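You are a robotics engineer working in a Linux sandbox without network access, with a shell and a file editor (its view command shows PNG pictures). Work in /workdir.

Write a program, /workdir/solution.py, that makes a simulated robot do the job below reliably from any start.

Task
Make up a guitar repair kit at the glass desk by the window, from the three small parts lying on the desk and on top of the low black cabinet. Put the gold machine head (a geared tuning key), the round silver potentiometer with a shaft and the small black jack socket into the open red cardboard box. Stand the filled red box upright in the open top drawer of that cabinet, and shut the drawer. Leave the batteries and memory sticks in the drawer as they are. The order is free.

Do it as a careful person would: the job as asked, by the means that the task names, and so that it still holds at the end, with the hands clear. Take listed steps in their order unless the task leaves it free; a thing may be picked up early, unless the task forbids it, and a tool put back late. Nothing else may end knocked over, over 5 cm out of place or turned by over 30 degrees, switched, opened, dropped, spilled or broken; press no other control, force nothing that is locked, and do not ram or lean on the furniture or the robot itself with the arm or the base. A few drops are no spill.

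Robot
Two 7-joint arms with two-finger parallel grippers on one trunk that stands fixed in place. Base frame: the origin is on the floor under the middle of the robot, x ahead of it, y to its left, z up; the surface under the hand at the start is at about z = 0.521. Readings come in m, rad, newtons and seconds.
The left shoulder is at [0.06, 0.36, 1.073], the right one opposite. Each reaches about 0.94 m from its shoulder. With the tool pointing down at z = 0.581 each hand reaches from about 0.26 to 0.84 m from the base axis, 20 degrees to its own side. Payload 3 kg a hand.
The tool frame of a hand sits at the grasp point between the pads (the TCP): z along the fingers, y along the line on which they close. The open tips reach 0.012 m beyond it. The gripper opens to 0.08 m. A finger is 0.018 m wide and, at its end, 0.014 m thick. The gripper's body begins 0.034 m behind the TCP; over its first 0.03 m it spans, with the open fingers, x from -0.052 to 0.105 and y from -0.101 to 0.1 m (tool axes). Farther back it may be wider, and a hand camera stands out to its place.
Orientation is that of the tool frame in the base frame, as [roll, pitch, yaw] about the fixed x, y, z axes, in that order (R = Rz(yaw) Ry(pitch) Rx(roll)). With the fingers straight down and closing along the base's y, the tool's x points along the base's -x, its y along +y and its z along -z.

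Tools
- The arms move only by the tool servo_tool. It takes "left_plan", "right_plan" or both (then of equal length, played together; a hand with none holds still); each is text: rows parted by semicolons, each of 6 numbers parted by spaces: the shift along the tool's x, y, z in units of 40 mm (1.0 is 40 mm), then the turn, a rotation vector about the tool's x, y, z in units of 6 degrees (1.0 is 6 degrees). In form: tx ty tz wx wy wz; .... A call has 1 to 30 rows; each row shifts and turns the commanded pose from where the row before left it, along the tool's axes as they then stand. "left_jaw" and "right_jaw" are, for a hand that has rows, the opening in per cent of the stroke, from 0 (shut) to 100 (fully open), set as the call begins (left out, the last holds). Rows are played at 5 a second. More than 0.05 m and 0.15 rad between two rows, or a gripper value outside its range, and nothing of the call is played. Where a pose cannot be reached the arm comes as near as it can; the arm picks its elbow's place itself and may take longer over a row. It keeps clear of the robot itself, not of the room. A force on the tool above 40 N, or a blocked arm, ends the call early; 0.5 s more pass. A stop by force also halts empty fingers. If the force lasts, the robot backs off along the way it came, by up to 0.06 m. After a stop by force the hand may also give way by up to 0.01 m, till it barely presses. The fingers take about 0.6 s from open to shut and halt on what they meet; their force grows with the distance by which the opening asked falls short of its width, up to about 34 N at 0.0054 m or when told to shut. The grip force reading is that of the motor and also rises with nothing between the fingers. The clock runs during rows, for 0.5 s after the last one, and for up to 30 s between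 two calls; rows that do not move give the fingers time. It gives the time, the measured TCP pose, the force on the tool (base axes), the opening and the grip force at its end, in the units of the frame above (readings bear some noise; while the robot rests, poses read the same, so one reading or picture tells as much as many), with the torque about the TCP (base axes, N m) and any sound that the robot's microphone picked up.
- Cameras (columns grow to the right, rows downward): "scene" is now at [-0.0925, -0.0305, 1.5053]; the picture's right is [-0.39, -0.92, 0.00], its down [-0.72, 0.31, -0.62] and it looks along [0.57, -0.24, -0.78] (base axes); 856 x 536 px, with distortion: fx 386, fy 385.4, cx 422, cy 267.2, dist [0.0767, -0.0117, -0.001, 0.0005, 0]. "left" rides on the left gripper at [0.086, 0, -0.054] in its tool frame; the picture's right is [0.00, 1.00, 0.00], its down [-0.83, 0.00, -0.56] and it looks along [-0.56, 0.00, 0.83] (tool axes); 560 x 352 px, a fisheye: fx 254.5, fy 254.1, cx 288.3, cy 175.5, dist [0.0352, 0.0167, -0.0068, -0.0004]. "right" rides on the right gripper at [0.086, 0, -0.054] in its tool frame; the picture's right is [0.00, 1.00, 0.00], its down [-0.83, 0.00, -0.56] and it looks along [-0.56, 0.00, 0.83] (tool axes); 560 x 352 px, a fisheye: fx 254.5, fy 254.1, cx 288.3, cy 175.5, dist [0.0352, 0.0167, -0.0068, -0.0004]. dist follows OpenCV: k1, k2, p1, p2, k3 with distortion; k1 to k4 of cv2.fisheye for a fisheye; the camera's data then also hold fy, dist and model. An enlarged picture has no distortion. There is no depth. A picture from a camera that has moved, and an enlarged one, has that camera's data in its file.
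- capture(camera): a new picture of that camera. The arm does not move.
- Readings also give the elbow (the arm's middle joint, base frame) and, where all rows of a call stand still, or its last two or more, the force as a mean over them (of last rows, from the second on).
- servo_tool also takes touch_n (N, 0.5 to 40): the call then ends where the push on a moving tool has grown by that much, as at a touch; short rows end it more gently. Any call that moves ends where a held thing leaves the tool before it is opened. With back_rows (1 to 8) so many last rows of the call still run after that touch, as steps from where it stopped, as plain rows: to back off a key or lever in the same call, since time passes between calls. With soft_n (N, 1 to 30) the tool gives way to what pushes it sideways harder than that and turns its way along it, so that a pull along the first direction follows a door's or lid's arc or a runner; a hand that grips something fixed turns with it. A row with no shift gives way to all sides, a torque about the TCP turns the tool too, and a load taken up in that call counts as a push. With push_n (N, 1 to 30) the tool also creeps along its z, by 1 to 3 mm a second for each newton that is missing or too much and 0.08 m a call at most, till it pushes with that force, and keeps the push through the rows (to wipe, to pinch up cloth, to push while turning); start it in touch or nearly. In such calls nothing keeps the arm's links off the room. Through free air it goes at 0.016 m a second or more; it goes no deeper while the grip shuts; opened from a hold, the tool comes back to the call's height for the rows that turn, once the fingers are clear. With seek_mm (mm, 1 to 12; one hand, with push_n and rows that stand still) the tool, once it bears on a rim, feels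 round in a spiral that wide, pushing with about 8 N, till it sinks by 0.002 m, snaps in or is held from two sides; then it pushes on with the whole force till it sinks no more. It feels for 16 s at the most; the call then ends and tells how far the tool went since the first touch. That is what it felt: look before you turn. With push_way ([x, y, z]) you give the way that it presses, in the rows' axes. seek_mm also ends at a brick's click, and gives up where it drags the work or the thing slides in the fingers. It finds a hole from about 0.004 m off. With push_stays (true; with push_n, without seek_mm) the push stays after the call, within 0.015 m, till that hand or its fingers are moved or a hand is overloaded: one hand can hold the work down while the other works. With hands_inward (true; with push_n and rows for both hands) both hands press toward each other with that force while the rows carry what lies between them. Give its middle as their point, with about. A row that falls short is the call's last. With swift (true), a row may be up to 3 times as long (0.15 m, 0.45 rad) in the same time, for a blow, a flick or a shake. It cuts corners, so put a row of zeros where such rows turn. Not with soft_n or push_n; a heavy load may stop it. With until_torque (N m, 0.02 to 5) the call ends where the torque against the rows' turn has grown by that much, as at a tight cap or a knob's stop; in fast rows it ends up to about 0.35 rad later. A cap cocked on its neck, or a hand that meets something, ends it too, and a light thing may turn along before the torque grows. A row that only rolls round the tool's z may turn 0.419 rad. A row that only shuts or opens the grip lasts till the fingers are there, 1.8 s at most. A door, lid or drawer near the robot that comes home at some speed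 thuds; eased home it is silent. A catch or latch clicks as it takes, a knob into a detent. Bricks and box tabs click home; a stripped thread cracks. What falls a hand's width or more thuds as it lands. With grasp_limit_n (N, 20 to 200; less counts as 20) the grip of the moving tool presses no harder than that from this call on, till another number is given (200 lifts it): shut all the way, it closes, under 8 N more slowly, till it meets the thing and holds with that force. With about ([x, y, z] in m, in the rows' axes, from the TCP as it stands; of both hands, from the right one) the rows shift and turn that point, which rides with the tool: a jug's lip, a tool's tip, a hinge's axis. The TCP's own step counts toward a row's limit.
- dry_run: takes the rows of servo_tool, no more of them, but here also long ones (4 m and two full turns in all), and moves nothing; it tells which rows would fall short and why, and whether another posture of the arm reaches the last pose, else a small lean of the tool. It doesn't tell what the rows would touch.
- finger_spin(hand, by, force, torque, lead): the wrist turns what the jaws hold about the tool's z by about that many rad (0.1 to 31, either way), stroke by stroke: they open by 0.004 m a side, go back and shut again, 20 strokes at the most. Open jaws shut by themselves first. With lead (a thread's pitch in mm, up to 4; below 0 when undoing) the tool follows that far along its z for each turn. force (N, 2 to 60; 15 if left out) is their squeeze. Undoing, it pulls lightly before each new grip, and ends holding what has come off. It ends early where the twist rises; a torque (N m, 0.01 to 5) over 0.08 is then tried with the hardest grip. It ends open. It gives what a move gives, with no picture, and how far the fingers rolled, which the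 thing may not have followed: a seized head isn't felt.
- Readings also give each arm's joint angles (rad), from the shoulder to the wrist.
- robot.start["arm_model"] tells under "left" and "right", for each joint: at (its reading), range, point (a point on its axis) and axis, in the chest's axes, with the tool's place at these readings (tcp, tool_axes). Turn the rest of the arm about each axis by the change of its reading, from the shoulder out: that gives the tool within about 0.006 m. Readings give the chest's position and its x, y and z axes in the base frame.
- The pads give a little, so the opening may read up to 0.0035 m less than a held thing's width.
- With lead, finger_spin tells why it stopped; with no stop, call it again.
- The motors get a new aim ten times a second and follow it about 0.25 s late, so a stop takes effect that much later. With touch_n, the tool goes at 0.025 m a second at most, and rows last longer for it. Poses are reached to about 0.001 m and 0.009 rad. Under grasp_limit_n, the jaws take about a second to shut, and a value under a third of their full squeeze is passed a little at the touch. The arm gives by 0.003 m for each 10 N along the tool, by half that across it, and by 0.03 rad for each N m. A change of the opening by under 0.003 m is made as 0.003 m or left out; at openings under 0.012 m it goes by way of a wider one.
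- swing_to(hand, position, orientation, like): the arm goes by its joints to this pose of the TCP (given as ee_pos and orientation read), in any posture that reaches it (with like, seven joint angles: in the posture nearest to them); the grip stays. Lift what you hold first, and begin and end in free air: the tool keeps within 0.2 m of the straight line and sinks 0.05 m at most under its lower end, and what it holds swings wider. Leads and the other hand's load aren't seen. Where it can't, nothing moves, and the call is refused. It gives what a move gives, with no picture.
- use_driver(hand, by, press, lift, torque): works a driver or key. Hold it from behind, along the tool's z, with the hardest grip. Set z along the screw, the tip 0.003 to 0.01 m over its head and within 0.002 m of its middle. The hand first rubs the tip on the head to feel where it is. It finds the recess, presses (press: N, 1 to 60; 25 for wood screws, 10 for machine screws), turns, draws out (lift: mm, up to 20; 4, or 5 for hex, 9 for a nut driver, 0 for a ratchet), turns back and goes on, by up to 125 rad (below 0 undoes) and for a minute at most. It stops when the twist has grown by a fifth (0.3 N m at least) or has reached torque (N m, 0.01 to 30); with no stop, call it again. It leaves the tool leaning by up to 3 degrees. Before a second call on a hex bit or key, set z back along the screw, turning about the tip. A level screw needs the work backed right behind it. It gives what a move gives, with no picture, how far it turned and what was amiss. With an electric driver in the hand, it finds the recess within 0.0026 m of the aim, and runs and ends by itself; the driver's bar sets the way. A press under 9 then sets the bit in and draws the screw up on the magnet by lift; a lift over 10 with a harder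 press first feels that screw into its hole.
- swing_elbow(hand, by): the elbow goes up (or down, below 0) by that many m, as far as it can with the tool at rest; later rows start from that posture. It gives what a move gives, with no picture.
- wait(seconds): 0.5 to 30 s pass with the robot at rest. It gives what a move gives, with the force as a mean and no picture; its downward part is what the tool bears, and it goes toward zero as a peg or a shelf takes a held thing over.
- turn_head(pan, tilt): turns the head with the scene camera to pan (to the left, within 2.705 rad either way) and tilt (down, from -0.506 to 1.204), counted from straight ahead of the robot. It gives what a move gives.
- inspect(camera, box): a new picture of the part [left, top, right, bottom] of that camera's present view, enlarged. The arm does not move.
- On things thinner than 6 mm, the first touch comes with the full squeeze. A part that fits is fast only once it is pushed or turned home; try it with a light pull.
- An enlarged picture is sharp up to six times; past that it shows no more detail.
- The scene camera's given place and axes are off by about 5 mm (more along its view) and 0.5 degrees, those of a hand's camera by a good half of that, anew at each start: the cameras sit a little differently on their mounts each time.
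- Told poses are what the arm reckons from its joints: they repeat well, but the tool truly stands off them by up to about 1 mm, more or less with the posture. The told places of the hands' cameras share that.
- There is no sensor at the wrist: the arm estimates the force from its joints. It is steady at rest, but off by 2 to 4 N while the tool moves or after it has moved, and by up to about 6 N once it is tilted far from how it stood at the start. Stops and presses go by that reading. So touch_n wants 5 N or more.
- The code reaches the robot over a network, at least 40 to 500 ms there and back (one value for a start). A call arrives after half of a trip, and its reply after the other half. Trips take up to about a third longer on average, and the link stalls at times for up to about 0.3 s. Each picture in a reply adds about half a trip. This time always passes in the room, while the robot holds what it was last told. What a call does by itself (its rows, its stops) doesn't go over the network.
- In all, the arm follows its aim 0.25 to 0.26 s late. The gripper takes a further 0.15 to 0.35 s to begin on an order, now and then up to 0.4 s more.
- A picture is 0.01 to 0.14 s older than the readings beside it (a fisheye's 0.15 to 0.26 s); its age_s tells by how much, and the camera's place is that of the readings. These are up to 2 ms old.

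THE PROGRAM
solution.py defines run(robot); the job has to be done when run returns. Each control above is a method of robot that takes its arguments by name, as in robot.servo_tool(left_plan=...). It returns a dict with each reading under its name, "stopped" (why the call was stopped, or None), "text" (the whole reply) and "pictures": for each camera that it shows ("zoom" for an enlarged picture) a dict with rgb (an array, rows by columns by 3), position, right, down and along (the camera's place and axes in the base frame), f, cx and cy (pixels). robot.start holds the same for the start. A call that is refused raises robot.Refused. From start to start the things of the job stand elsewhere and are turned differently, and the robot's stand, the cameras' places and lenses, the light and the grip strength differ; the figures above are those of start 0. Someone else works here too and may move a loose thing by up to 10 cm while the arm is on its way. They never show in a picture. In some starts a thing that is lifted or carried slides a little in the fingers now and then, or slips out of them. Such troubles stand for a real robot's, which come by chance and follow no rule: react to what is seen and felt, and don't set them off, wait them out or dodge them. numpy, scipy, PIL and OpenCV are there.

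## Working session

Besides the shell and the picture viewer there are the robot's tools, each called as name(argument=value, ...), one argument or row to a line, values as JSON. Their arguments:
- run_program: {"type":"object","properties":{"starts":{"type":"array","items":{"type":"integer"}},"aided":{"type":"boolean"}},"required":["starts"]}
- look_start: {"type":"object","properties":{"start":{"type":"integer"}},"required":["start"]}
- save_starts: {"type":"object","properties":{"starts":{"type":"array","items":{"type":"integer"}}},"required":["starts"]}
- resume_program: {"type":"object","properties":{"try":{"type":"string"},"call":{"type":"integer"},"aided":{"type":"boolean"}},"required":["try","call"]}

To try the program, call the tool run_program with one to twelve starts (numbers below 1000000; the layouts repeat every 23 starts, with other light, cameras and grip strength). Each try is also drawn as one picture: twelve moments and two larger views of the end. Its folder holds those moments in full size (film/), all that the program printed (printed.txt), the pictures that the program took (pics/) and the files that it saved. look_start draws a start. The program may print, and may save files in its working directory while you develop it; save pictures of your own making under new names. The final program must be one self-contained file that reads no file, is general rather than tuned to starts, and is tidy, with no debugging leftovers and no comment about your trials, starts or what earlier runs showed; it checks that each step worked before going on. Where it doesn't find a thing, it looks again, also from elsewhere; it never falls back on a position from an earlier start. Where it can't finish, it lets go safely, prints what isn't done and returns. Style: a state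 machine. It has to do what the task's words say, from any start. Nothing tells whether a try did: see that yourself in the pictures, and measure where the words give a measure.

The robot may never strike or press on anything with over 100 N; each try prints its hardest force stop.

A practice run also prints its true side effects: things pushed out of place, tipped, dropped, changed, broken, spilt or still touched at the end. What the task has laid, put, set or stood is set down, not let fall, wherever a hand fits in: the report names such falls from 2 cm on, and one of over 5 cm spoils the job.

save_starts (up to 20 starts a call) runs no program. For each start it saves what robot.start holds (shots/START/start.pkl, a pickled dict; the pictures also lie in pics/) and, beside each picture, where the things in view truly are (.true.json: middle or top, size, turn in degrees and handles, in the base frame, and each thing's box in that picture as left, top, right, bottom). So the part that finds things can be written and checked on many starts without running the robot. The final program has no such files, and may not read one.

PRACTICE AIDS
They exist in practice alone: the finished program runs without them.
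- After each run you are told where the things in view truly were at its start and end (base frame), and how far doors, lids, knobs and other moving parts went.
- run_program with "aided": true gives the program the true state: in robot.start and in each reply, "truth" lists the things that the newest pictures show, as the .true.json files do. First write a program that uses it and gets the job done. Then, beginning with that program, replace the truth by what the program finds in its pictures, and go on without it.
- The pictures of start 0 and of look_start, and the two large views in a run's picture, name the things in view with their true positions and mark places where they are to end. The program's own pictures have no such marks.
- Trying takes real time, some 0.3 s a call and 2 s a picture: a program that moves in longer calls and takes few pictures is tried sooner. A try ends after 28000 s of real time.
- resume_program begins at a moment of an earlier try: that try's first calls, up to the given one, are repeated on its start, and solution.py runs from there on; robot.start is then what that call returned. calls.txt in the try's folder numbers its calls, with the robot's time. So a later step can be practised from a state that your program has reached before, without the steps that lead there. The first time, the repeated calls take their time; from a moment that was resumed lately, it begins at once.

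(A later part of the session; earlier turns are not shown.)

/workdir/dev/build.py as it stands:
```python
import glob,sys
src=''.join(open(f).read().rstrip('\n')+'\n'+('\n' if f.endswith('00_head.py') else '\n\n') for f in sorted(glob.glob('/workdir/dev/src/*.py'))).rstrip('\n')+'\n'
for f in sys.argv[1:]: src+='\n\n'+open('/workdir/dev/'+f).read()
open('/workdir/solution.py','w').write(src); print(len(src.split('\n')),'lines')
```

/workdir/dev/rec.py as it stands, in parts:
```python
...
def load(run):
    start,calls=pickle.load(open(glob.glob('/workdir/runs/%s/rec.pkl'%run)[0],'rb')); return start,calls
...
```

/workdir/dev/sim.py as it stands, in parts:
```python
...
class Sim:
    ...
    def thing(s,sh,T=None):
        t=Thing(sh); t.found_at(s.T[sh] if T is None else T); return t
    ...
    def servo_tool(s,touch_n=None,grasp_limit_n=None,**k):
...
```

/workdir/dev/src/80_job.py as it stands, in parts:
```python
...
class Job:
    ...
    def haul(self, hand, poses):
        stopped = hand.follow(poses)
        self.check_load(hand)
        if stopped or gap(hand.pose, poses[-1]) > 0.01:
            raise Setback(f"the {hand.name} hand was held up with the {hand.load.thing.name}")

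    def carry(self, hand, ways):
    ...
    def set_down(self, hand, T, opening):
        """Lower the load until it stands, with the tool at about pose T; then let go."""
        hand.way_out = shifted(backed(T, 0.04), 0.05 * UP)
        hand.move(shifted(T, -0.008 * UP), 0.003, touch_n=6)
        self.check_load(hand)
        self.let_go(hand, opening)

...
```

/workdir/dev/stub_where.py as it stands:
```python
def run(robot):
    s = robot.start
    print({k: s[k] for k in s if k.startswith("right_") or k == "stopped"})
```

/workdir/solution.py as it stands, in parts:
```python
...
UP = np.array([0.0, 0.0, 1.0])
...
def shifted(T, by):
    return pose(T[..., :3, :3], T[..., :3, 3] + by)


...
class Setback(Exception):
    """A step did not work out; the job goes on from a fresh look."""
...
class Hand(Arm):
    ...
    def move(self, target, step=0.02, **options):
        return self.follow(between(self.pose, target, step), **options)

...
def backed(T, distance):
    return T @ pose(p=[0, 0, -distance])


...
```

```bash
cd /workdir; cp dev/final_v2.py solution.py; cmp solution.py dev/final_v2.py && echo restored
```

```text
restored
```

```bash
cd /workdir; cp dev/stub_where.py solution.py
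```

```text
(no output)
```

resume_program(
  try="runs/046_start170",
  call=92,
)

```text
start 170: the program ran to its end; ended at 179 s after 0 calls; force stops 1, the hardest at 40 N; side effects: shelf tea box3 is still touched; picture: runs/050_start170/film.png
truly, at the start (base frame, m): spare machine head middle [0.899, -0.235, 0.708], turned 154.0 degrees; tea box middle [0.736, 0.182, 0.789], turned -140.0 degrees; two hundred fifty k potentiometer middle [0.62, 0.257, 0.765], turned -162.0 degrees; jack socket middle [0.854, 0.29, 0.758], turned -75.0 degrees; vcab top [0.579, -0.388, 0.521], turned -90.0 degrees; vase cabinet top drawer middle [0.52, -0.388, 0.563], slid to 0.3 (shut 0.0, open 0.328); desk lamp arm middle [0.913, 0.139, 1.136], turned to -0.0 degrees (shut -25.0, open 20.0)
truly, at the end (base frame, m): spare machine head middle [0.899, -0.235, 0.708], turned 154.0 degrees; tea box middle [0.526, -0.379, 0.56], turned -90.0 degrees; vcab top [0.579, -0.388, 0.521], turned -90.0 degrees; vase cabinet top drawer middle [0.52, -0.388, 0.563], slid to 0.3 (shut 0.0, open 0.328); memory stick middle [0.732, -0.368, 0.525], turned -92.0 degrees; memory stick middle [0.733, -0.344, 0.525], turned -91.0 degrees; memory stick middle [0.73, -0.32, 0.525], turned -92.0 degrees; memory stick middle [0.731, -0.296, 0.525], turned -89.0 degrees; nine volt battery middle [0.75, -0.442, 0.543], turned -82.0 degrees; nine volt battery middle [0.749, -0.476, 0.543], turned -89.0 degrees; vase cabinet middle drawer middle [0.817, -0.388, 0.368], slid to 0.0 (shut 0.0, open 0.328); egg shaker middle [0.737, -0.023, 0.488], turned -91.0 degrees; computer mouse middle [0.305, 0.775, 0.675], turned 20.0 degrees
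truly, parts that move: vase cabinet top drawer slides from 0 (shut) to 328 (open) mm: 300 at the start, 300 to 300 on the way, 300 at the end; desk lamp arm turns from -25 (shut) to 20 (open) degrees: -0 at the start, -0 to -0 on the way, -0 at the end; desk lamp switch turns from -7 (shut) to 7 (open) degrees: 7 at the start, 7 to 7 on the way, 7 at the end; outer tower top drawer slides from 0 (shut) to 296 (open) mm: 0 at the start, 0 to 0 on the way, 0 at the end; inner tower top drawer slides from 0 (shut) to 296 (open) mm: 0 at the start, 0 to 0 on the way, 0 at the end; vase cabinet middle drawer slides from 0 (shut) to 328 (open) mm: 0 at the start, 0 to 0 on the way, 0 at the end
{'stopped': 'stopped in row 16 (right hand): the force on the tool passed its limit at 40 N (the readings are from after the stop); the commanded pose is now the measured one', 'right_ee_pos': [0.527, -0.3854, 0.581], 'right_orientation': [3.136, 0.393, -1.576], 'right_contact_force': [0.6, -1.9, -3.6], 'right_torque': [0.23, -0.08, 0.03], 'right_grip_width': 0.0643, 'right_grip_force': 21.5, 'right_joint angles': [-0.681, 1.11, 0.41, 2.129, -0.134, 0.124, -1.887], 'right_elbow': [0.3271, -0.534, 1.1462]}
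```

```bash
cd /workdir; cp dev/final_v2.py solution.py; cmp solution.py dev/final_v2.py && echo restored
```

```text
restored
```

```bash
cd /workdir; cat > dev/stub_down.py <<'E'
import numpy as np
from scipy.spatial.transform import Rotation
def go(robot, s, dz, n, **kw):
    R = Rotation.from_euler("xyz", s["right_orientation"]).as_matrix()
    row = R.T @ [0, 0, dz / n] / 0.04
    return robot.servo_tool(right_plan="; ".join(["%.5f %.5f %.5f 0 0 0" % tuple(row)] * n), **kw)
def run(robot):
    s = robot.start
    z0 = s["right_ee_pos"][2]
    print("start", s["right_ee_pos"], s["right_contact_force"])
    for n in (16, 30, 16, 30, 24, 16, 30):
        s = go(robot, s, -0.048, n, touch_n=6)
        print(n, s["right_ee_pos"][2], s["right_contact_force"], s["stopped"])
        s = go(robot, s, z0 - s["right_ee_pos"][2], 8)
E
cp dev/stub_down.py solution.py
```

```text
(no output)
```

resume_program(
  try="runs/046_start170",
  call=91,
)

```text
start 170: the program ran to its end; ended at 225 s after 14 calls; force stops 1, the hardest at 40 N; side effects: shelf tea box3 is still touched; picture: runs/051_start170/film.png
truly, at the start (base frame, m): spare machine head middle [0.899, -0.235, 0.708], turned 154.0 degrees; tea box middle [0.736, 0.182, 0.789], turned -140.0 degrees; two hundred fifty k potentiometer middle [0.62, 0.257, 0.765], turned -162.0 degrees; jack socket middle [0.854, 0.29, 0.758], turned -75.0 degrees; vcab top [0.579, -0.388, 0.521], turned -90.0 degrees; vase cabinet top drawer middle [0.52, -0.388, 0.563], slid to 0.3 (shut 0.0, open 0.328); desk lamp arm middle [0.913, 0.139, 1.136], turned to -0.0 degrees (shut -25.0, open 20.0)
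truly, at the end (base frame, m): spare machine head middle [0.899, -0.235, 0.708], turned 154.0 degrees; tea box middle [0.527, -0.377, 0.602], turned -90.0 degrees; vase cabinet top drawer middle [0.521, -0.388, 0.563], slid to 0.2994 (shut 0.0, open 0.328); memory stick middle [0.732, -0.368, 0.525], turned -92.0 degrees; memory stick middle [0.733, -0.344, 0.525], turned -91.0 degrees; memory stick middle [0.731, -0.32, 0.525], turned -92.0 degrees; nine volt battery middle [0.751, -0.442, 0.543], turned -82.0 degrees; memory stick middle [0.731, -0.296, 0.525], turned -89.0 degrees; vase cabinet middle drawer middle [0.817, -0.388, 0.368], slid to 0.0 (shut 0.0, open 0.328); egg shaker middle [0.737, -0.023, 0.488], turned -91.0 degrees; computer mouse middle [0.305, 0.775, 0.675], turned 20.0 degrees
truly, parts that move: vase cabinet top drawer slides from 0 (shut) to 328 (open) mm: 300 at the start, 299.4 to 300 on the way, 299.4 at the end; desk lamp arm turns from -25 (shut) to 20 (open) degrees: -0 at the start, -0 to -0 on the way, -0 at the end; desk lamp switch turns from -7 (shut) to 7 (open) degrees: 7 at the start, 7 to 7 on the way, 7 at the end; outer tower top drawer slides from 0 (shut) to 296 (open) mm: 0 at the start, 0 to 0 on the way, 0 at the end; inner tower top drawer slides from 0 (shut) to 296 (open) mm: 0 at the start, 0 to 0 on the way, 0 at the end; vase cabinet middle drawer slides from 0 (shut) to 328 (open) mm: 0 at the start, 0 to 0 on the way, 0 at the end
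start [0.5279, -0.3869, 0.6228] [0.9, 0.9, -2.6]
16 0.5808 [0.3, 0.4, 1.4] stopped in row 16 (right hand): the force on the tool changed by as much as was asked; the commanded pose now lies on the row's line, as far along as the tool got
30 0.5809 [0.0, -1.0, -3.3] stopped in row 29 (right hand): the force on the tool passed its limit at 40 N (the readings are from after the stop); the commanded pose is now the measured one
16 0.5809 [-0.2, -1.1, -1.4] stopped in row 16 (right hand): the force on the tool changed by as much as was asked; the commanded pose now lies on the row's line, as far along as the tool got
30 0.5808 [-0.1, -0.9, 0.2] stopped in row 28 (right hand): the force on the tool changed by as much as was asked; the commanded pose now lies on the row's line, as far along as the tool got
24 0.5809 [-0.2, -2.1, 1.8] stopped in row 23 (right hand): the force on the tool changed by as much as was asked; the commanded pose now lies on the row's line, as far along as the tool got
16 0.5809 [0.2, 0.3, 1.6] stopped in row 16 (right hand): the force on the tool changed by as much as was asked; the commanded pose now lies on the row's line, as far along as the tool got
30 0.5807 [-0.4, -1.4, 2.9] stopped in row 28 (right hand): the force on the tool changed by as much as was asked; the commanded pose now lies on the row's line, as far along as the tool got
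```

```bash
cd /workdir; cp dev/final_v2.py solution.py; cmp solution.py dev/final_v2.py && echo restored
```

```text
restored
```

```bash
cd /workdir; cat > dev/stub_down.py <<'E'
import numpy as np
from scipy.spatial.transform import Rotation
def go(robot, s, dz, n, **kw):
    R = Rotation.from_euler("xyz", s["right_orientation"]).as_matrix()
    row = R.T @ [0, 0, dz / n] / 0.04
    return robot.servo_tool(right_plan="; ".join(["%.5f %.5f %.5f 0 0 0" % tuple(row)] * n), **kw)
def run(robot):
    s = robot.start
    rng = np.random.default_rng(0)
    out = {}
    for k in range(20):
        for step in (0.003, 0.0015, 0.00075):
            up = 0.006 + 0.004 * rng.random()
            s = go(robot, s, 0.581 + up - s["right_ee_pos"][2], 4)
            n = round((up + 0.008) / step)
            s = go(robot, s, -n * step, n, touch_n=6)
            why = s["stopped"] or ""
            out.setdefault(step, []).append("F" if "40 N" in why else "t" if "as much as" in why else "-")
    for step, v in out.items():
        print(step, "".join(v))
E
cp dev/stub_down.py solution.py
```

```text
(no output)
```

resume_program(
  try="runs/046_start170",
  call=91,
)

```text
start 170: the program ran to its end; ended at 397 s after 120 calls; force stops 3, the hardest at 40 N; side effects: shelf tea box3 is still touched; picture: runs/052_start170/film.png
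truly, at the start (base frame, m): spare machine head middle [0.899, -0.235, 0.708], turned 154.0 degrees; tea box middle [0.736, 0.182, 0.789], turned -140.0 degrees; two hundred fifty k potentiometer middle [0.62, 0.257, 0.765], turned -162.0 degrees; jack socket middle [0.854, 0.29, 0.758], turned -75.0 degrees; vcab top [0.579, -0.388, 0.521], turned -90.0 degrees; vase cabinet top drawer middle [0.52, -0.388, 0.563], slid to 0.3 (shut 0.0, open 0.328); desk lamp arm middle [0.913, 0.139, 1.136], turned to -0.0 degrees (shut -25.0, open 20.0)
truly, at the end (base frame, m): spare machine head middle [0.899, -0.235, 0.708], turned 154.0 degrees; tea box middle [0.529, -0.386, 0.56], turned -90.0 degrees; vcab top [0.583, -0.388, 0.521], turned -90.0 degrees; vase cabinet top drawer middle [0.525, -0.388, 0.563], slid to 0.2955 (shut 0.0, open 0.328); memory stick middle [0.736, -0.368, 0.525], turned -92.0 degrees; memory stick middle [0.737, -0.344, 0.525], turned -91.0 degrees; memory stick middle [0.735, -0.32, 0.525], turned -92.0 degrees; nine volt battery middle [0.755, -0.442, 0.543], turned -82.0 degrees; memory stick middle [0.735, -0.296, 0.525], turned -89.0 degrees; nine volt battery middle [0.753, -0.476, 0.543], turned -89.0 degrees; vase cabinet middle drawer middle [0.817, -0.388, 0.368], slid to 0.0 (shut 0.0, open 0.328); egg shaker middle [0.737, -0.023, 0.488], turned -91.0 degrees; computer mouse middle [0.305, 0.775, 0.675], turned 20.0 degrees
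truly, parts that move: vase cabinet top drawer slides from 0 (shut) to 328 (open) mm: 300 at the start, 295.5 to 300 on the way, 295.5 at the end; desk lamp arm turns from -25 (shut) to 20 (open) degrees: -0 at the start, -0 to -0 on the way, -0 at the end; vase cabinet middle drawer slides from 0 (shut) to 328 (open) mm: 0 at the start, 0 to 0 on the way, 0 at the end
0.003 tttttttFttttttttFttt
0.0015 ttFttttttttttttttttt
0.00075 tttttttttttttttttttt
```

```bash
cd /workdir; cp dev/final_v2.py solution.py; cmp solution.py dev/final_v2.py && echo restored
```

```text
restored
```

```bash
cd /workdir/dev; cat ed.py | head -40; sed -n 72,84p ../solution.py; python - <<'E'
p='src/80_job.py'
s=open(p).read()
a='''        """Lower the load until it stands, with the tool at about pose T; then let go."""
        hand.way_out = shifted(backed(T, 0.04), 0.05 * UP)
        hand.move(shifted(T, -0.008 * UP), 0.003, touch_n=6)
'''
b='''        """Lower the load, very slowly at the last, until it stands with the tool at about pose T; then let go."""
        hand.way_out = shifted(backed(T, 0.04), 0.05 * UP)
        if not hand.move(shifted(T, 0.003 * UP), 0.003, touch_n=6):
            hand.move(shifted(T, -0.008 * UP), 0.0007, touch_n=6)
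'''
assert s.count(a)==1; s=s.replace(a,b)
a='''            raise Setback(f"the {hand.name} hand was held up with the {hand.load.thing.name}")
'''
b='''            raise Setback(f"the {hand.load.thing.name} did not get there: {stopped or 'the arm fell short'}")
'''
assert s.count(a)==1; s=s.replace(a,b)
open(p,'w').write(s)
E
python build.py; diff final_v2.py ../solution.py; cat simall.sh; nproc
```

```text
def sub(f,a,b):
    s=open('/workdir/dev/src/'+f).read(); assert s.count(a)==1,(f,a[:60],s.count(a)); open('/workdir/dev/src/'+f,'w').write(s.replace(a,b))
def put(f,name,new,indent=''):
    """replace a function or method by name"""
    import re
    s=open('/workdir/dev/src/'+f).read(); L=s.split('\n')
    i=[k for k,l in enumerate(L) if l.startswith(indent+'def '+name+'(')]; assert len(i)==1,(name,i); i=i[0]; j=i+1
    while j<len(L) and (not L[j].strip() or L[j].startswith(indent+' ')): j+=1
    while not L[j-1].strip(): j-=1
    if not new.strip():
        while j<len(L) and not L[j].strip(): j+=1
    L[i:j]=new.strip('\n').split('\n') if new.strip() else []
    open('/workdir/dev/src/'+f,'w').write('\n'.join(L))
def meth(f,name,new): put(f,name,new,'    ')
def between(A, B, step, angle=0.12):
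    """Poses along the straight way from A (left out) to B."""
    spin = Rotation.from_matrix(A[:3, :3].T @ B[:3, :3]).as_rotvec()
    shift = B[:3, 3] - A[:3, 3]
    n = math.ceil(max(np.linalg.norm(shift) / step, np.linalg.norm(spin) / angle, 1))
    s = np.arange(1, n + 1)[:, None] / n
    return pose(A[:3, :3] @ Rotation.from_rotvec(s * spin).as_matrix(), A[:3, 3] + s * shift)


def through(stops, step, angle=0.12):
    """Poses along the straight ways from each stop to the next."""
    return np.vstack([between(A, B, step, angle) for A, B in zip(stops, stops[1:])])

1892 lines
1799c1799
<             raise Setback(f"the {hand.name} hand was held up with the {hand.load.thing.name}")
---
>             raise Setback(f"the {hand.load.thing.name} did not get there: {stopped or 'the arm fell short'}")
1859c1859
<         """Lower the load until it stands, with the tool at about pose T; then let go."""
---
>         """Lower the load, very slowly at the last, until it stands with the tool at about pose T; then let go."""
1861c1861,1862
<         hand.move(shifted(T, -0.008 * UP), 0.003, touch_n=6)
---
>         if not hand.move(shifted(T, 0.003 * UP), 0.003, touch_n=6):
>             hand.move(shifted(T, -0.008 * UP), 0.0007, touch_n=6)
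export OMP_NUM_THREADS=1 OPENBLAS_NUM_THREADS=1
python sim.py $1 $(seq $2 2 $3) > o0.txt 2>&1 & python sim.py $1 $(seq $(($2+1)) 2 $3) > o1.txt 2>&1; wait; sort -n o0.txt o1.txt > o.txt
2
```

```bash
cd /workdir/dev; cp ../solution.py final_v3.py; sed -n 1,12p sim.py | cut -c1-200; timeout 560 bash simall.sh 1 0 15; cut -c1-160 o.txt | tail -20; cmp ../solution.py final_v3.py && echo v3
```

```text
"""kinematic stand-in: python sim.py mode seeds...   mode: 0 true layouts calm, 1 + troubles, 2 mixed layouts + troubles"""
from t20 import *
import io, contextlib, traceback
RoomInit=Room.__init__
class Sim:
    Refused=RuntimeError
    def __init__(s,seed,mode):
        s.rng=rng=np.random.default_rng(seed); i=seed%23; j=setup(i); s.start=j.machine.now; s.now=dict(s.start); s.room=j.room; s.mode=mode
        s.arms={h.name:h for h in j.hands}; s.q={n:h.joints for n,h in s.arms.items()}; s.T={t.shape:t.pose for t in (j.box,*j.parts)}
        s.held={n:None for n in s.q}; s.jaw={n:.08 for n in s.q}; s.log=[]; s.inside={}; s.calls=0; s.bad=[]
        for h in s.arms.values(): h.low,h.high=h.low-.04,h.high+.04
        if mode==2:
0 ok 31s pick:lj pick:lp pick:lp pick:lp pick:rm pick:lp stow:r ['slip potentiometer', 'fall 23', 'moved potentiometer', 'moved potentiometer']  
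1 ok 21s STAGE:l pick:lj pick:lp pick:lp pick:rm stow:r ['moved potentiometer']  
2 ok 22s STAGE:l pick:lj pick:lj pick:lp pick:rm pick:rm stow:r ['moved jack socket', 'moved machine head']  
3 ok 24s pick:lj pick:lj pick:lp pick:rm STAGE:r pick:lj stow:r ['moved jack socket', 'moved jack socket']  
4 ok 22s pick:lj pick:lj pick:lp pick:rm stow:r stow:r ['moved jack socket', 'moved red box'] ['hit22(servo -6 #68)'] 
5 ok 33s pick:lj pick:lj pick:lp pick:lp STAGE:r pick:rj pick:rm draw pick:rm stow:r ['moved jack socket', 'slip jack socket', 'fall 95', 'moved potentiometer']
6 ok 24s STAGE:r pick:lj pick:lp pick:rm pick:rm stow:r ['slip red box', 'fall 14', 'moved machine head']  
7 ok 48s pick:lj pick:lj pick:lp pick:lj stow:r pick:rm pick:rm STAGE:r pick:rm draw pick:rm stow:r ['moved jack socket', 'moved jack socket', 'slip machine hea
8 ok 17s STAGE:l pick:lj draw pick:lj pick:lp stow:r pick:rm ['moved red box'] ['hit21(servo -11 #13)'] 
9 ok 24s pick:lj pick:lp pick:lp stow:r pick:rm draw pick:rm ['moved potentiometer', 'slip machine head']  ["The machine head left the hand at the box's mouth a
10 ok 22s pick:lj pick:lp pick:lp pick:rm stow:r stow:r ['moved potentiometer', 'slip potentiometer', 'moved red box'] ['hit23(servo -5 #65)'] ["The potentiomet
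11 ok 19s STAGE:l pick:lj pick:lp pick:rm draw pick:rm stow:r   
12 ok 23s pick:lj pick:lp pick:lp pick:rm stow:r ['moved potentiometer']  
13 ok 28s pick:lj STAGE:l pick:lj pick:lj pick:lj pick:lp pick:rm stow:r ['slip jack socket', 'fall 104', 'moved jack socket', 'moved jack socket'] ['crush#44 [
14 ok 19s STAGE:r pick:lj pick:lp pick:rm stow:r ['slip potentiometer']  ["The potentiometer left the hand at the box's mouth and lies nowhere outside it."]
15 ok 22s STAGE:l pick:lj pick:lj pick:lp pick:rm pick:lj stow:r ['moved jack socket', 'moved jack socket', 'slip potentiometer']  ["The potentiometer left the 
v3
```

run_program(
  starts=[172,173,174,175,176,177,178,179,180,181,182,183],
)

```text
start 172: the program ran to its end; ended at 423 s after 207 calls; force stops 0; side effects: none; picture: runs/053_start172/film.png
truly, at the start (base frame, m): spare machine head middle [0.923, -0.496, 0.708], turned 20.0 degrees; tea box middle [0.82, 0.151, 0.789], turned 44.0 degrees; two hundred fifty k potentiometer middle [0.709, 0.346, 0.765], turned -24.0 degrees; jack socket middle [0.891, 0.271, 0.758], turned 87.0 degrees; vcab top [0.679, -0.388, 0.521], turned -90.0 degrees; vase cabinet top drawer middle [0.62, -0.388, 0.563], slid to 0.3 (shut 0.0, open 0.328)
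truly, at the end (base frame, m): spare machine head middle [0.928, -0.387, 0.561], turned 63.0 degrees; tea box middle [0.913, -0.387, 0.56], turned 0.0 degrees; vase cabinet top drawer middle [0.92, -0.388, 0.563], slid to -0.0 (shut 0.0, open 0.328)
truly, parts that move: vase cabinet top drawer slides from 0 (shut) to 328 (open) mm: 300 at the start, -0 to 300 on the way, -0 at the end; printer power button slides from 0 (shut) to 2 (open) mm: -0 at the start, -0 to -0 on the way, -0 at the end; desk lamp arm turns from -25 (shut) to 20 (open) degrees: -0 at the start, -0 to -0 on the way, -0 at the end; desk lamp switch turns from -7 (shut) to 7 (open) degrees: 7 at the start, 7 to 7 on the way, 7 at the end; outer tower top drawer slides from 0 (shut) to 296 (open) mm: 0 at the start, 0 to 0 on the way, 0 at the end; inner tower top drawer slides from 0 (shut) to 296 (open) mm: 0 at the start, 0 to 0 on the way, 0 at the end; printer copy button slides from 0 (shut) to 2 (open) mm: -0 at the start, -0 to -0 on the way, -0 at the end; laminator heat knob turns from 0 (shut) to 270 (open) degrees: 0 at the start, 0 to 0 on the way, 0 at the end
pick_part: the fingers missed the jack socket
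The kit is in the drawer and the drawer is shut.

start 173: the program ran to its end; ended at 328 s after 165 calls; force stops 0; side effects: none; picture: runs/053_start173/film.png
truly, at the start (base frame, m): spare machine head middle [0.907, -0.409, 0.708], turned -24.0 degrees; tea box middle [0.601, -0.062, 0.789], turned -161.0 degrees; two hundred fifty k potentiometer middle [0.633, 0.228, 0.765], turned 172.0 degrees; jack socket middle [0.889, 0.293, 0.758], turned -155.0 degrees; vcab top [0.579, -0.438, 0.521], turned -90.0 degrees; vase cabinet top drawer middle [0.52, -0.438, 0.563], slid to 0.3 (shut 0.0, open 0.328)
truly, at the end (base frame, m): spare machine head middle [0.81, -0.456, 0.554], turned -84.0 degrees; tea box middle [0.814, -0.436, 0.56], turned 180.0 degrees; vase cabinet top drawer middle [0.82, -0.438, 0.563], slid to -0.0 (shut 0.0, open 0.328)
truly, parts that move: vase cabinet top drawer slides from 0 (shut) to 328 (open) mm: 300 at the start, -0 to 300 on the way, -0 at the end; desk lamp arm turns from -25 (shut) to 20 (open) degrees: -0 at the start, -0 to -0 on the way, -0 at the end; printer power button slides from 0 (shut) to 2 (open) mm: -0 at the start, -0 to -0 on the way, -0 at the end; inner tower top drawer slides from 0 (shut) to 296 (open) mm: 0 at the start, 0 to 0 on the way, 0 at the end; desk lamp switch turns from -7 (shut) to 7 (open) degrees: 7 at the start, 7 to 7 on the way, 7 at the end; outer tower top drawer slides from 0 (shut) to 296 (open) mm: 0 at the start, 0 to 0 on the way, 0 at the end; vase cabinet middle drawer slides from 0 (shut) to 328 (open) mm: 0 at the start, 0 to 0 on the way, 0 at the end; vase cabinet lock turns from 0 (shut) to 90 (open) degrees: 0 at the start, 0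 to 0 on the way, 0 at the end
The kit is in the drawer and the drawer is shut.

start 174: the program ran to its end; ended at 313 s after 157 calls; force stops 0; side effects: none; picture: runs/053_start174/film.png
truly, at the start (base frame, m): spare machine head middle [0.683, -0.416, 0.708], turned -70.0 degrees; tea box middle [0.722, -0.006, 0.789], turned -96.0 degrees; two hundred fifty k potentiometer middle [0.784, 0.227, 0.765], turned 95.0 degrees; jack socket middle [0.593, 0.271, 0.758], turned -112.0 degrees; vcab top [0.579, -0.388, 0.521], turned -90.0 degrees; vase cabinet top drawer middle [0.52, -0.388, 0.563], slid to 0.3 (shut 0.0, open 0.328); desk lamp arm middle [0.913, 0.139, 1.136], turned to -0.0 degrees (shut -25.0, open 20.0); desk lamp switch middle [0.871, 0.014, 0.791], turned to 7.0 degrees (shut -7.0, open 7.0)
truly, at the end (base frame, m): spare machine head middle [0.83, -0.382, 0.554], turned 73.0 degrees; tea box middle [0.822, -0.385, 0.56], turned 180.0 degrees; vase cabinet top drawer middle [0.82, -0.388, 0.563], slid to -0.0 (shut 0.0, open 0.328); printer power button middle [0.697, -0.78, 1.055], slid to -0.0 (shut 0.0, open 0.002); computer mouse middle [0.305, 0.775, 0.675], turned 20.0 degrees
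truly, parts that move: vase cabinet top drawer slides from 0 (shut) to 328 (open) mm: 300 at the start, -0 to 300 on the way, -0 at the end; desk lamp arm turns from -25 (shut) to 20 (open) degrees: -0 at the start, -0 to -0 on the way, -0 at the end; desk lamp switch turns from -7 (shut) to 7 (open) degrees: 7 at the start, 7 to 7 on the way, 7 at the end; printer power button slides from 0 (shut) to 2 (open) mm: -0 at the start, -0 to -0 on the way, -0 at the end; inner tower top drawer slides from 0 (shut) to 296 (open) mm: 0 at the start, 0 to 0 on the way, 0 at the end; outer tower top drawer slides from 0 (shut) to 296 (open) mm: 0 at the start, 0 to 0 on the way, 0 at the end; vase cabinet middle drawer slides from 0 (shut) to 328 (open) mm: 0 at the start, 0 to 0 on the way, 0 at the end; vase cabinet lock turns from 0 (shut) to 90 (open) degrees: 0 at the start, 0 to 0 on the way, 0 at the end
pick_part: the fingers missed the jack socket
The kit is in the drawer and the drawer is shut.

start 175: the program ran to its end; ended at 356 s after 185 calls; force stops 0; side effects: none; picture: runs/053_start175/film.png
truly, at the start (base frame, m): spare machine head middle [0.779, -0.351, 0.708], turned 167.0 degrees; tea box middle [0.796, -0.034, 0.789], turned 164.0 degrees; two hundred fifty k potentiometer middle [0.616, 0.314, 0.765], turned 78.0 degrees; jack socket middle [0.934, 0.263, 0.758], turned 23.0 degrees; vcab top [0.629, -0.438, 0.521], turned -90.0 degrees; vase cabinet top drawer middle [0.57, -0.438, 0.563], slid to 0.3 (shut 0.0, open 0.328)
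truly, at the end (base frame, m): spare machine head middle [0.852, -0.414, 0.542], turned -80.0 degrees; tea box middle [0.864, -0.431, 0.56], turned 1.0 degrees; vase cabinet top drawer middle [0.87, -0.438, 0.563], slid to -0.0 (shut 0.0, open 0.328); computer mouse middle [0.355, 0.725, 0.675], turned 20.0 degrees
truly, parts that move: vase cabinet top drawer slides from 0 (shut) to 328 (open) mm: 300 at the start, -0 to 300 on the way, -0 at the end; printer power button slides from 0 (shut) to 2 (open) mm: -0 at the start, -0 to -0 on the way, -0 at the end; desk lamp switch turns from -7 (shut) to 7 (open) degrees: 7 at the start, 7 to 7 on the way, 7 at the end; desk lamp arm turns from -25 (shut) to 20 (open) degrees: -0 at the start, -0 to -0 on the way, -0 at the end; outer tower top drawer slides from 0 (shut) to 296 (open) mm: 0 at the start, 0 to 0 on the way, 0 at the end; inner tower top drawer slides from 0 (shut) to 296 (open) mm: 0 at the start, 0 to 0 on the way, 0 at the end; vase cabinet middle drawer slides from 0 (shut) to 328 (open) mm: 0 at the start, 0 to 0 on the way, 0 at the end; vase cabinet lock turns from 0 (shut) to 90 (open) degrees: 0 at the start, 0 to 0 on the way, 0 at the end
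put_part: the potentiometer slipped from the fingers
The kit is in the drawer and the drawer is shut.

start 176: the program ran to its end; ended at 369 s after 167 calls; force stops 0; side effects: none; picture: runs/053_start176/film.png
truly, at the start (base frame, m): spare machine head middle [0.893, -0.529, 0.708], turned -37.0 degrees; tea box middle [0.807, 0.068, 0.789], turned -146.0 degrees; two hundred fifty k potentiometer middle [0.655, 0.18, 0.765], turned 174.0 degrees; jack socket middle [0.778, 0.232, 0.758], turned -56.0 degrees; vcab top [0.579, -0.488, 0.521], turned -90.0 degrees; vase cabinet top drawer middle [0.52, -0.488, 0.563], slid to 0.3 (shut 0.0, open 0.328); desk lamp arm middle [0.913, 0.039, 1.136], turned to -0.0 degrees (shut -25.0, open 20.0)
truly, at the end (base frame, m): spare machine head middle [0.795, -0.498, 0.542], turned -72.0 degrees; tea box middle [0.813, -0.485, 0.56], turned 179.0 degrees; vase cabinet top drawer middle [0.82, -0.488, 0.563], slid to -0.0 (shut 0.0, open 0.328)
truly, parts that move: vase cabinet top drawer slides from 0 (shut) to 328 (open) mm: 300 at the start, -0 to 300 on the way, -0 at the end; desk lamp arm turns from -25 (shut) to 20 (open) degrees: -0 at the start, -0 to -0 on the way, -0 at the end; desk lamp switch turns from -7 (shut) to 7 (open) degrees: 7 at the start, 7 to 7 on the way, 7 at the end; outer tower top drawer slides from 0 (shut) to 296 (open) mm: 0 at the start, 0 to 0 on the way, 0 at the end; inner tower top drawer slides from 0 (shut) to 296 (open) mm: 0 at the start, 0 to 0 on the way, 0 at the end; printer power button slides from 0 (shut) to 2 (open) mm: -0 at the start, -0 to -0 on the way, -0 at the end; vase cabinet middle drawer slides from 0 (shut) to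 328 (open) mm: 0 at the start, 0 to 0 on the way, 0 at the end; vase cabinet lock turns from 0 (shut) to 90 (open) degrees: 0 at the start, 0 to 0 on the way, 0 at the end
stage_box: the fingers met something above the red box
The kit is in the drawer and the drawer is shut.

start 177: the program ran to its end; ended at 471 s after 242 calls; force stops 0; side effects: shelf tea box3 was dropped, not set down; tea box was let fall 23 cm into its place; picture: runs/053_start177/film.png
truly, at the start (base frame, m): spare machine head middle [0.937, 0.227, 0.708], turned -165.0 degrees; tea box middle [0.534, 0.319, 0.789], turned 174.0 degrees; two hundred fifty k potentiometer middle [0.326, 0.585, 0.765], turned -101.0 degrees; jack socket middle [0.447, 0.668, 0.758], turned 65.0 degrees; vcab top [0.719, 0.1, 0.521], turned -45.0 degrees; vase cabinet top drawer middle [0.678, 0.058, 0.563], slid to 0.3 (shut 0.0, open 0.328); desk lamp arm middle [0.583, 0.708, 1.136], turned to -0.0 degrees (shut -25.0, open 20.0); desk lamp switch middle [0.641, 0.59, 0.791], turned to 7.0 degrees (shut -7.0, open 7.0); desk lamp middle [0.671, 0.62, 0.933], turned 45.0 degrees
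truly, at the end (base frame, m): spare machine head middle [0.87, 0.278, 0.553], turned -67.0 degrees; vase cabinet top drawer middle [0.89, 0.27, 0.563], slid to -0.0 (shut 0.0, open 0.328); desk lamp arm middle [0.583, 0.708, 1.136], turned to -0.0 degrees (shut -25.0, open 20.0)
truly, parts that move: vase cabinet top drawer slides from 0 (shut) to 328 (open) mm: 300 at the start, -0 to 300 on the way, -0 at the end; desk lamp arm turns from -25 (shut) to 20 (open) degrees: -0 at the start, -0 to -0 on the way, -0 at the end; desk lamp switch turns from -7 (shut) to 7 (open) degrees: 7 at the start, 7 to 7 on the way, 7 at the end; outer tower top drawer slides from 0 (shut) to 296 (open) mm: 0 at the start, 0 to 0 on the way, 0 at the end; vase cabinet middle drawer slides from 0 (shut) to 328 (open) mm: 0 at the start, 0 to 0 on the way, 0 at the end; vase cabinet lock turns from 0 (shut) to 90 (open) degrees: -0 at the start, -0 to -0 on the way, 0 at the end
pick_part: the fingers missed the jack socket
put_part: the jack socket slipped from the fingers
put_part: the potentiometer slipped from the fingers
put_part: the potentiometer slipped from the fingers
stow_box: the red box slipped from the fingers
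The kit is in the drawer and the drawer is shut.

start 178: the program ran to its end; ended at 300 s after 133 calls; force stops 0; side effects: none; picture: runs/053_start178/film.png
truly, at the start (base frame, m): spare machine head middle [0.877, -0.271, 0.708], turned 171.0 degrees; tea box middle [0.605, 0.014, 0.789], turned 18.0 degrees; two hundred fifty k potentiometer middle [0.842, 0.194, 0.765], turned 92.0 degrees; jack socket middle [0.866, 0.27, 0.758], turned -26.0 degrees; vcab top [0.579, -0.388, 0.521], turned -90.0 degrees; vase cabinet top drawer middle [0.52, -0.388, 0.563], slid to 0.3 (shut 0.0, open 0.328); desk lamp arm middle [0.913, 0.139, 1.136], turned to -0.0 degrees (shut -25.0, open 20.0)
truly, at the end (base frame, m): spare machine head middle [0.803, -0.38, 0.558], turned -98.0 degrees; tea box middle [0.815, -0.384, 0.56], turned 0.0 degrees; vase cabinet top drawer middle [0.82, -0.388, 0.563], slid to -0.0 (shut 0.0, open 0.328); printer power button middle [0.697, -0.78, 1.055], slid to -0.0 (shut 0.0, open 0.002)
truly, parts that move: vase cabinet top drawer slides from 0 (shut) to 328 (open) mm: 300 at the start, -0 to 300 on the way, -0 at the end; desk lamp arm turns from -25 (shut) to 20 (open) degrees: -0 at the start, -0 to -0 on the way, -0 at the end; printer power button slides from 0 (shut) to 2 (open) mm: -0 at the start, -0 to -0 on the way, -0 at the end; desk lamp switch turns from -7 (shut) to 7 (open) degrees: 7 at the start, 7 to 7 on the way, 7 at the end; inner tower top drawer slides from 0 (shut) to 296 (open) mm: 0 at the start, 0 to 0 on the way, 0 at the end; outer tower top drawer slides from 0 (shut) to 296 (open) mm: 0 at the start, 0 to 0 on the way, 0 at the end; vase cabinet lock turns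 from 0 (shut) to 90 (open) degrees: -0 at the start, -0 to -0 on the way, 0 at the end; vase cabinet middle drawer slides from 0 (shut) to 328 (open) mm: 0 at the start, 0 to 0 on the way, 0 at the end
The kit is in the drawer and the drawer is shut.

start 179: the program ran to its end; ended at 276 s after 137 calls; force stops 0; side effects: none; picture: runs/053_start179/film.png
truly, at the start (base frame, m): spare machine head middle [0.759, -0.31, 0.708], turned 26.0 degrees; tea box middle [0.621, 0.053, 0.789], turned -4.0 degrees; two hundred fifty k potentiometer middle [0.597, 0.292, 0.765], turned -99.0 degrees; jack socket middle [0.729, 0.218, 0.758], turned -55.0 degrees; vcab top [0.579, -0.388, 0.521], turned -90.0 degrees; vase cabinet top drawer middle [0.52, -0.388, 0.563], slid to 0.3 (shut 0.0, open 0.328); desk lamp switch middle [0.871, 0.014, 0.791], turned to 7.0 degrees (shut -7.0, open 7.0); desk lamp middle [0.913, 0.014, 0.933], turned 0.0 degrees
truly, at the end (base frame, m): spare machine head middle [0.819, -0.387, 0.564], turned 75.0 degrees; tea box middle [0.811, -0.388, 0.56], turned -1.0 degrees; vase cabinet top drawer middle [0.82, -0.388, 0.563], slid to 0.0 (shut 0.0, open 0.328); printer power button middle [0.697, -0.78, 1.055], slid to -0.0 (shut 0.0, open 0.002)
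truly, parts that move: vase cabinet top drawer slides from 0 (shut) to 328 (open) mm: 300 at the start, -0 to 300 on the way, 0 at the end; desk lamp switch turns from -7 (shut) to 7 (open) degrees: 7 at the start, 7 to 7 on the way, 7 at the end; printer power button slides from 0 (shut) to 2 (open) mm: -0 at the start, -0 to -0 on the way, -0 at the end; desk lamp arm turns from -25 (shut) to 20 (open) degrees: -0 at the start, -0 to -0 on the way, -0 at the end; inner tower top drawer slides from 0 (shut) to 296 (open) mm: 0 at the start, 0 to 0 on the way, 0 at the end; outer tower top drawer slides from 0 (shut) to 296 (open) mm: 0 at the start, 0 to 0 on the way, 0 at the end; vase cabinet middle drawer slides from 0 (shut) to 328 (open) mm: 0 at the start, 0 to 0 on the way, 0 at the end; vase cabinet lock turns from 0 (shut) to 90 (open) degrees: 0 at the start, 0 to 0 on the way, 0 at the end
The kit is in the drawer and the drawer is shut.

start 180: the program ran to its end; ended at 382 s after 184 calls; force stops 0; side effects: none; picture: runs/053_start180/film.png
truly, at the start (base frame, m): spare machine head middle [0.866, -0.319, 0.708], turned -151.0 degrees; tea box middle [0.825, 0.095, 0.789], turned 127.0 degrees; two hundred fifty k potentiometer middle [0.971, 0.354, 0.765], turned 87.0 degrees; jack socket middle [0.921, 0.322, 0.758], turned 122.0 degrees; vcab top [0.729, -0.238, 0.521], turned -90.0 degrees; vase cabinet top drawer middle [0.67, -0.238, 0.563], slid to 0.3 (shut 0.0, open 0.328); printer power button middle [0.847, -0.63, 1.055], slid to -0.0 (shut 0.0, open 0.002)
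truly, at the end (base frame, m): spare machine head middle [0.962, -0.237, 0.558], turned -84.0 degrees; tea box middle [0.97, -0.238, 0.56], turned 1.0 degrees; vase cabinet top drawer middle [0.97, -0.238, 0.563], slid to -0.0 (shut 0.0, open 0.328)
truly, parts that move: vase cabinet top drawer slides from 0 (shut) to 328 (open) mm: 300 at the start, -0 to 300 on the way, -0 at the end; printer power button slides from 0 (shut) to 2 (open) mm: -0 at the start, -0 to -0 on the way, -0 at the end; desk lamp arm turns from -25 (shut) to 20 (open) degrees: -0 at the start, -0 to -0 on the way, -0 at the end; desk lamp switch turns from -7 (shut) to 7 (open) degrees: 7 at the start, 7 to 7 on the way, 7 at the end; outer tower top drawer slides from 0 (shut) to 296 (open) mm: 0 at the start, 0 to 0 on the way, 0 at the end; inner tower top drawer slides from 0 (shut) to 296 (open) mm: 0 at the start, 0 to 0 on the way, 0 at the end; vase cabinet lock turns from 0 (shut) to 90 (open) degrees: -0 at the start, -0 to -0 on the way, 0 at the end; vase cabinet middle drawer slides from 0 (shut) to 328 (open) mm: 0 at the start, 0 to 0 on the way, 0 at the end
The kit is in the drawer and the drawer is shut.

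start 181: the program ran to its end; ended at 431 s after 196 calls; force stops 0; side effects: none; picture: runs/053_start181/film.png
truly, at the start (base frame, m): spare machine head middle [0.88, -0.29, 0.708], turned -69.0 degrees; tea box middle [0.671, -0.15, 0.789], turned -7.0 degrees; two hundred fifty k potentiometer middle [0.775, 0.259, 0.765], turned 98.0 degrees; jack socket middle [0.738, 0.305, 0.758], turned -96.0 degrees; vcab top [0.629, -0.438, 0.521], turned -90.0 degrees; vase cabinet top drawer middle [0.57, -0.438, 0.563], slid to 0.3 (shut 0.0, open 0.328); desk lamp arm middle [0.963, 0.089, 1.136], turned to -0.0 degrees (shut -25.0, open 20.0)
truly, at the end (base frame, m): spare machine head middle [0.879, -0.434, 0.558], turned 78.0 degrees; tea box middle [0.861, -0.436, 0.56], turned -180.0 degrees; vase cabinet top drawer middle [0.87, -0.438, 0.563], slid to -0.0 (shut 0.0, open 0.328); computer mouse middle [0.355, 0.725, 0.675], turned 20.0 degrees
truly, parts that move: vase cabinet top drawer slides from 0 (shut) to 328 (open) mm: 300 at the start, -0 to 300 on the way, -0 at the end; desk lamp arm turns from -25 (shut) to 20 (open) degrees: -0 at the start, -0 to -0 on the way, -0 at the end; printer power button slides from 0 (shut) to 2 (open) mm: -0 at the start, -0 to -0 on the way, -0 at the end; desk lamp switch turns from -7 (shut) to 7 (open) degrees: 7 at the start, 7 to 7 on the way, 7 at the end; outer tower top drawer slides from 0 (shut) to 296 (open) mm: 0 at the start, 0 to 0 on the way, 0 at the end; inner tower top drawer slides from 0 (shut) to 296 (open) mm: 0 at the start, 0 to 0 on the way, 0 at the end; vase cabinet middle drawer slides from 0 (shut) to 328 (open) mm: 0 at the start, 0 to 0 on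 the way, 0 at the end; vase cabinet lock turns from 0 (shut) to 90 (open) degrees: 0 at the start, 0 to 0 on the way, 0 at the end
The kit is in the drawer and the drawer is shut.

start 182: the program ran to its end; ended at 289 s after 153 calls; force stops 0; side effects: none; picture: runs/053_start182/film.png
truly, at the start (base frame, m): spare machine head middle [0.82, -0.509, 0.708], turned -60.0 degrees; tea box middle [0.716, -0.237, 0.789], turned -177.0 degrees; two hundred fifty k potentiometer middle [0.745, 0.062, 0.765], turned 122.0 degrees; jack socket middle [0.845, 0.047, 0.758], turned -141.0 degrees; vcab top [0.629, -0.538, 0.521], turned -90.0 degrees; vase cabinet top drawer middle [0.57, -0.538, 0.563], slid to 0.3 (shut 0.0, open 0.328); desk lamp arm middle [0.963, -0.011, 1.136], turned to -0.0 degrees (shut -25.0, open 20.0)
truly, at the end (base frame, m): spare machine head middle [0.88, -0.529, 0.558], turned 81.0 degrees; tea box middle [0.86, -0.534, 0.56], turned 0.0 degrees; vase cabinet top drawer middle [0.87, -0.538, 0.563], slid to -0.0 (shut 0.0, open 0.328)
truly, parts that move: vase cabinet top drawer slides from 0 (shut) to 328 (open) mm: 300 at the start, -0 to 300 on the way, -0 at the end; desk lamp arm turns from -25 (shut) to 20 (open) degrees: -0 at the start, -0 to -0 on the way, -0 at the end; printer power button slides from 0 (shut) to 2 (open) mm: -0 at the start, -0 to -0 on the way, -0 at the end; desk lamp switch turns from -7 (shut) to 7 (open) degrees: 7 at the start, 7 to 7 on the way, 7 at the end; outer tower top drawer slides from 0 (shut) to 296 (open) mm: 0 at the start, 0 to 0 on the way, 0 at the end; monitor power button slides from 0 (shut) to 2 (open) mm: -0 at the start, -0 to -0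 on the way, -0 at the end; inner tower top drawer slides from 0 (shut) to 296 (open) mm: 0 at the start, 0 to 0 on the way, 0 at the end; vase cabinet middle drawer slides from 0 (shut) to 328 (open) mm: 0 at the start, 0 to 0 on the way, 0 at the end
The kit is in the drawer and the drawer is shut.

start 183: the program ran to its end; ended at 523 s after 300 calls; force stops 0; side effects: none; picture: runs/053_start183/film.png
truly, at the start (base frame, m): spare machine head middle [0.702, 0.766, 0.708], turned 65.0 degrees; tea box middle [0.363, 0.852, 0.789], turned -121.0 degrees; two hundred fifty k potentiometer middle [-0.007, 1.132, 0.765], turned -167.0 degrees; vcab top [0.472, 0.559, 0.521], turned -45.0 degrees; vase cabinet top drawer middle [0.43, 0.518, 0.563], slid to 0.3 (shut 0.0, open 0.328); printer power button middle [0.832, 0.365, 1.055], slid to -0.0 (shut 0.0, open 0.002)
truly, at the end (base frame, m): spare machine head middle [0.638, 0.73, 0.564], turned 134.0 degrees; vase cabinet top drawer middle [0.642, 0.73, 0.563], slid to -0.0 (shut 0.0, open 0.328)
truly, parts that move: vase cabinet top drawer slides from 0 (shut) to 328 (open) mm: 300 at the start, -0 to 300 on the way, -0 at the end; printer power button slides from 0 (shut) to 2 (open) mm: -0 at the start, -0 to -0 on the way, -0 at the end; desk lamp switch turns from -7 (shut) to 7 (open) degrees: 7 at the start, 7 to 7 on the way, 7 at the end; desk lamp arm turns from -25 (shut) to 20 (open) degrees: -0 at the start, -0 to -0 on the way, -0 at the end; vase cabinet lock turns from 0 (shut) to 90 (open) degrees: -0 at the start, -0 to -0 on the way, 0 at the end; vase cabinet middle drawer slides from 0 (shut) to 328 (open) mm: 0 at the start, 0 to 0 on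 the way, 0 at the end; outer tower top drawer slides from 0 (shut) to 296 (open) mm: 0 at the start, 0 to 0 on the way, 0 at the end; inner tower top drawer slides from 0 (shut) to 296 (open) mm: 0 at the start, 0 to 0 on the way, 0 at the end
pick_part: the jack socket is not where it was
put_part: the jack socket slipped from the fingers
put_part: the potentiometer slipped from the fingers
pick_part: the fingers missed the potentiometer
put_part: the machine head slipped from the fingers
put_part: the machine head slipped from the fingers
The kit is in the drawer and the drawer is shut.
```

View /workdir/runs/053_start177/film.png

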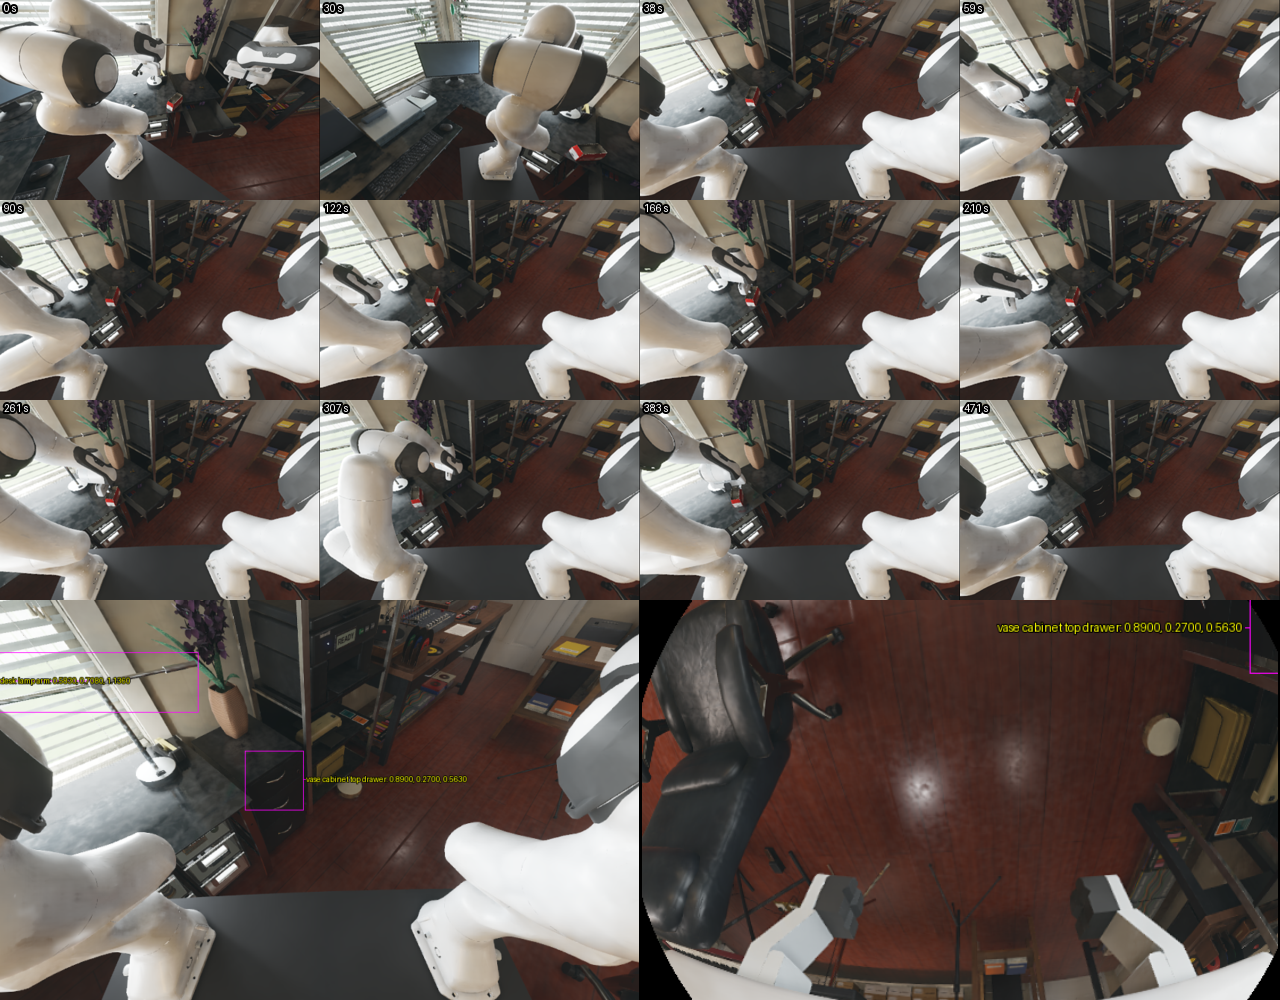

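```bash
cd /workdir; awk '$1>185{printf "%s:%s:%s  ", $1,$2,substr($4,1,5)}' runs/053_start177/calls.txt; echo; ls runs/053_start177/pics | grep png | tail -8
```

```text
186:363.6:servo  187:364.7:wait  188:364.8:captu  189:366.1:servo  190:370.6:servo  191:372.1:wait  192:373.4:servo  193:375.6:servo  194:376.8:wait  195:376.9:captu  196:379.6:servo  197:381.6:swing  198:383.5:swing  199:384.6:wait  200:384.8:captu  201:386.3:servo  202:390.1:servo  203:391.8:servo  204:392.6:servo  205:393.9:servo  206:396.5:servo  207:400.6:servo  208:402.1:servo  209:403.6:wait  210:404.4:servo  211:406.1:servo  212:407.6:servo  213:409.7:swing  214:410.8:wait  215:411.0:captu  216:412.1:servo  217:414.4:swing  218:416.8:swing  219:417.9:wait  220:418.1:captu  221:420.1:servo  222:421.4:swing  223:422.6:swing  224:426.9:servo  225:431.7:servo  226:436.6:servo  227:441.4:servo  228:445.7:servo  229:449.3:servo  230:450.8:servo  231:453.0:servo  232:454.6:servo  233:457.3:swing  234:459.9:swing  235:461.1:wait  236:461.2:captu  237:463.7:swing  238:465.0:swing  239:466.4:swing  240:467.9:swing  241:469.3:swing  242:470.6:swing  
197_zoom.png
212_zoom.png
221_left.png
228_left.png
234_left.png
250_left.png
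255_left.png
273_left.png
```

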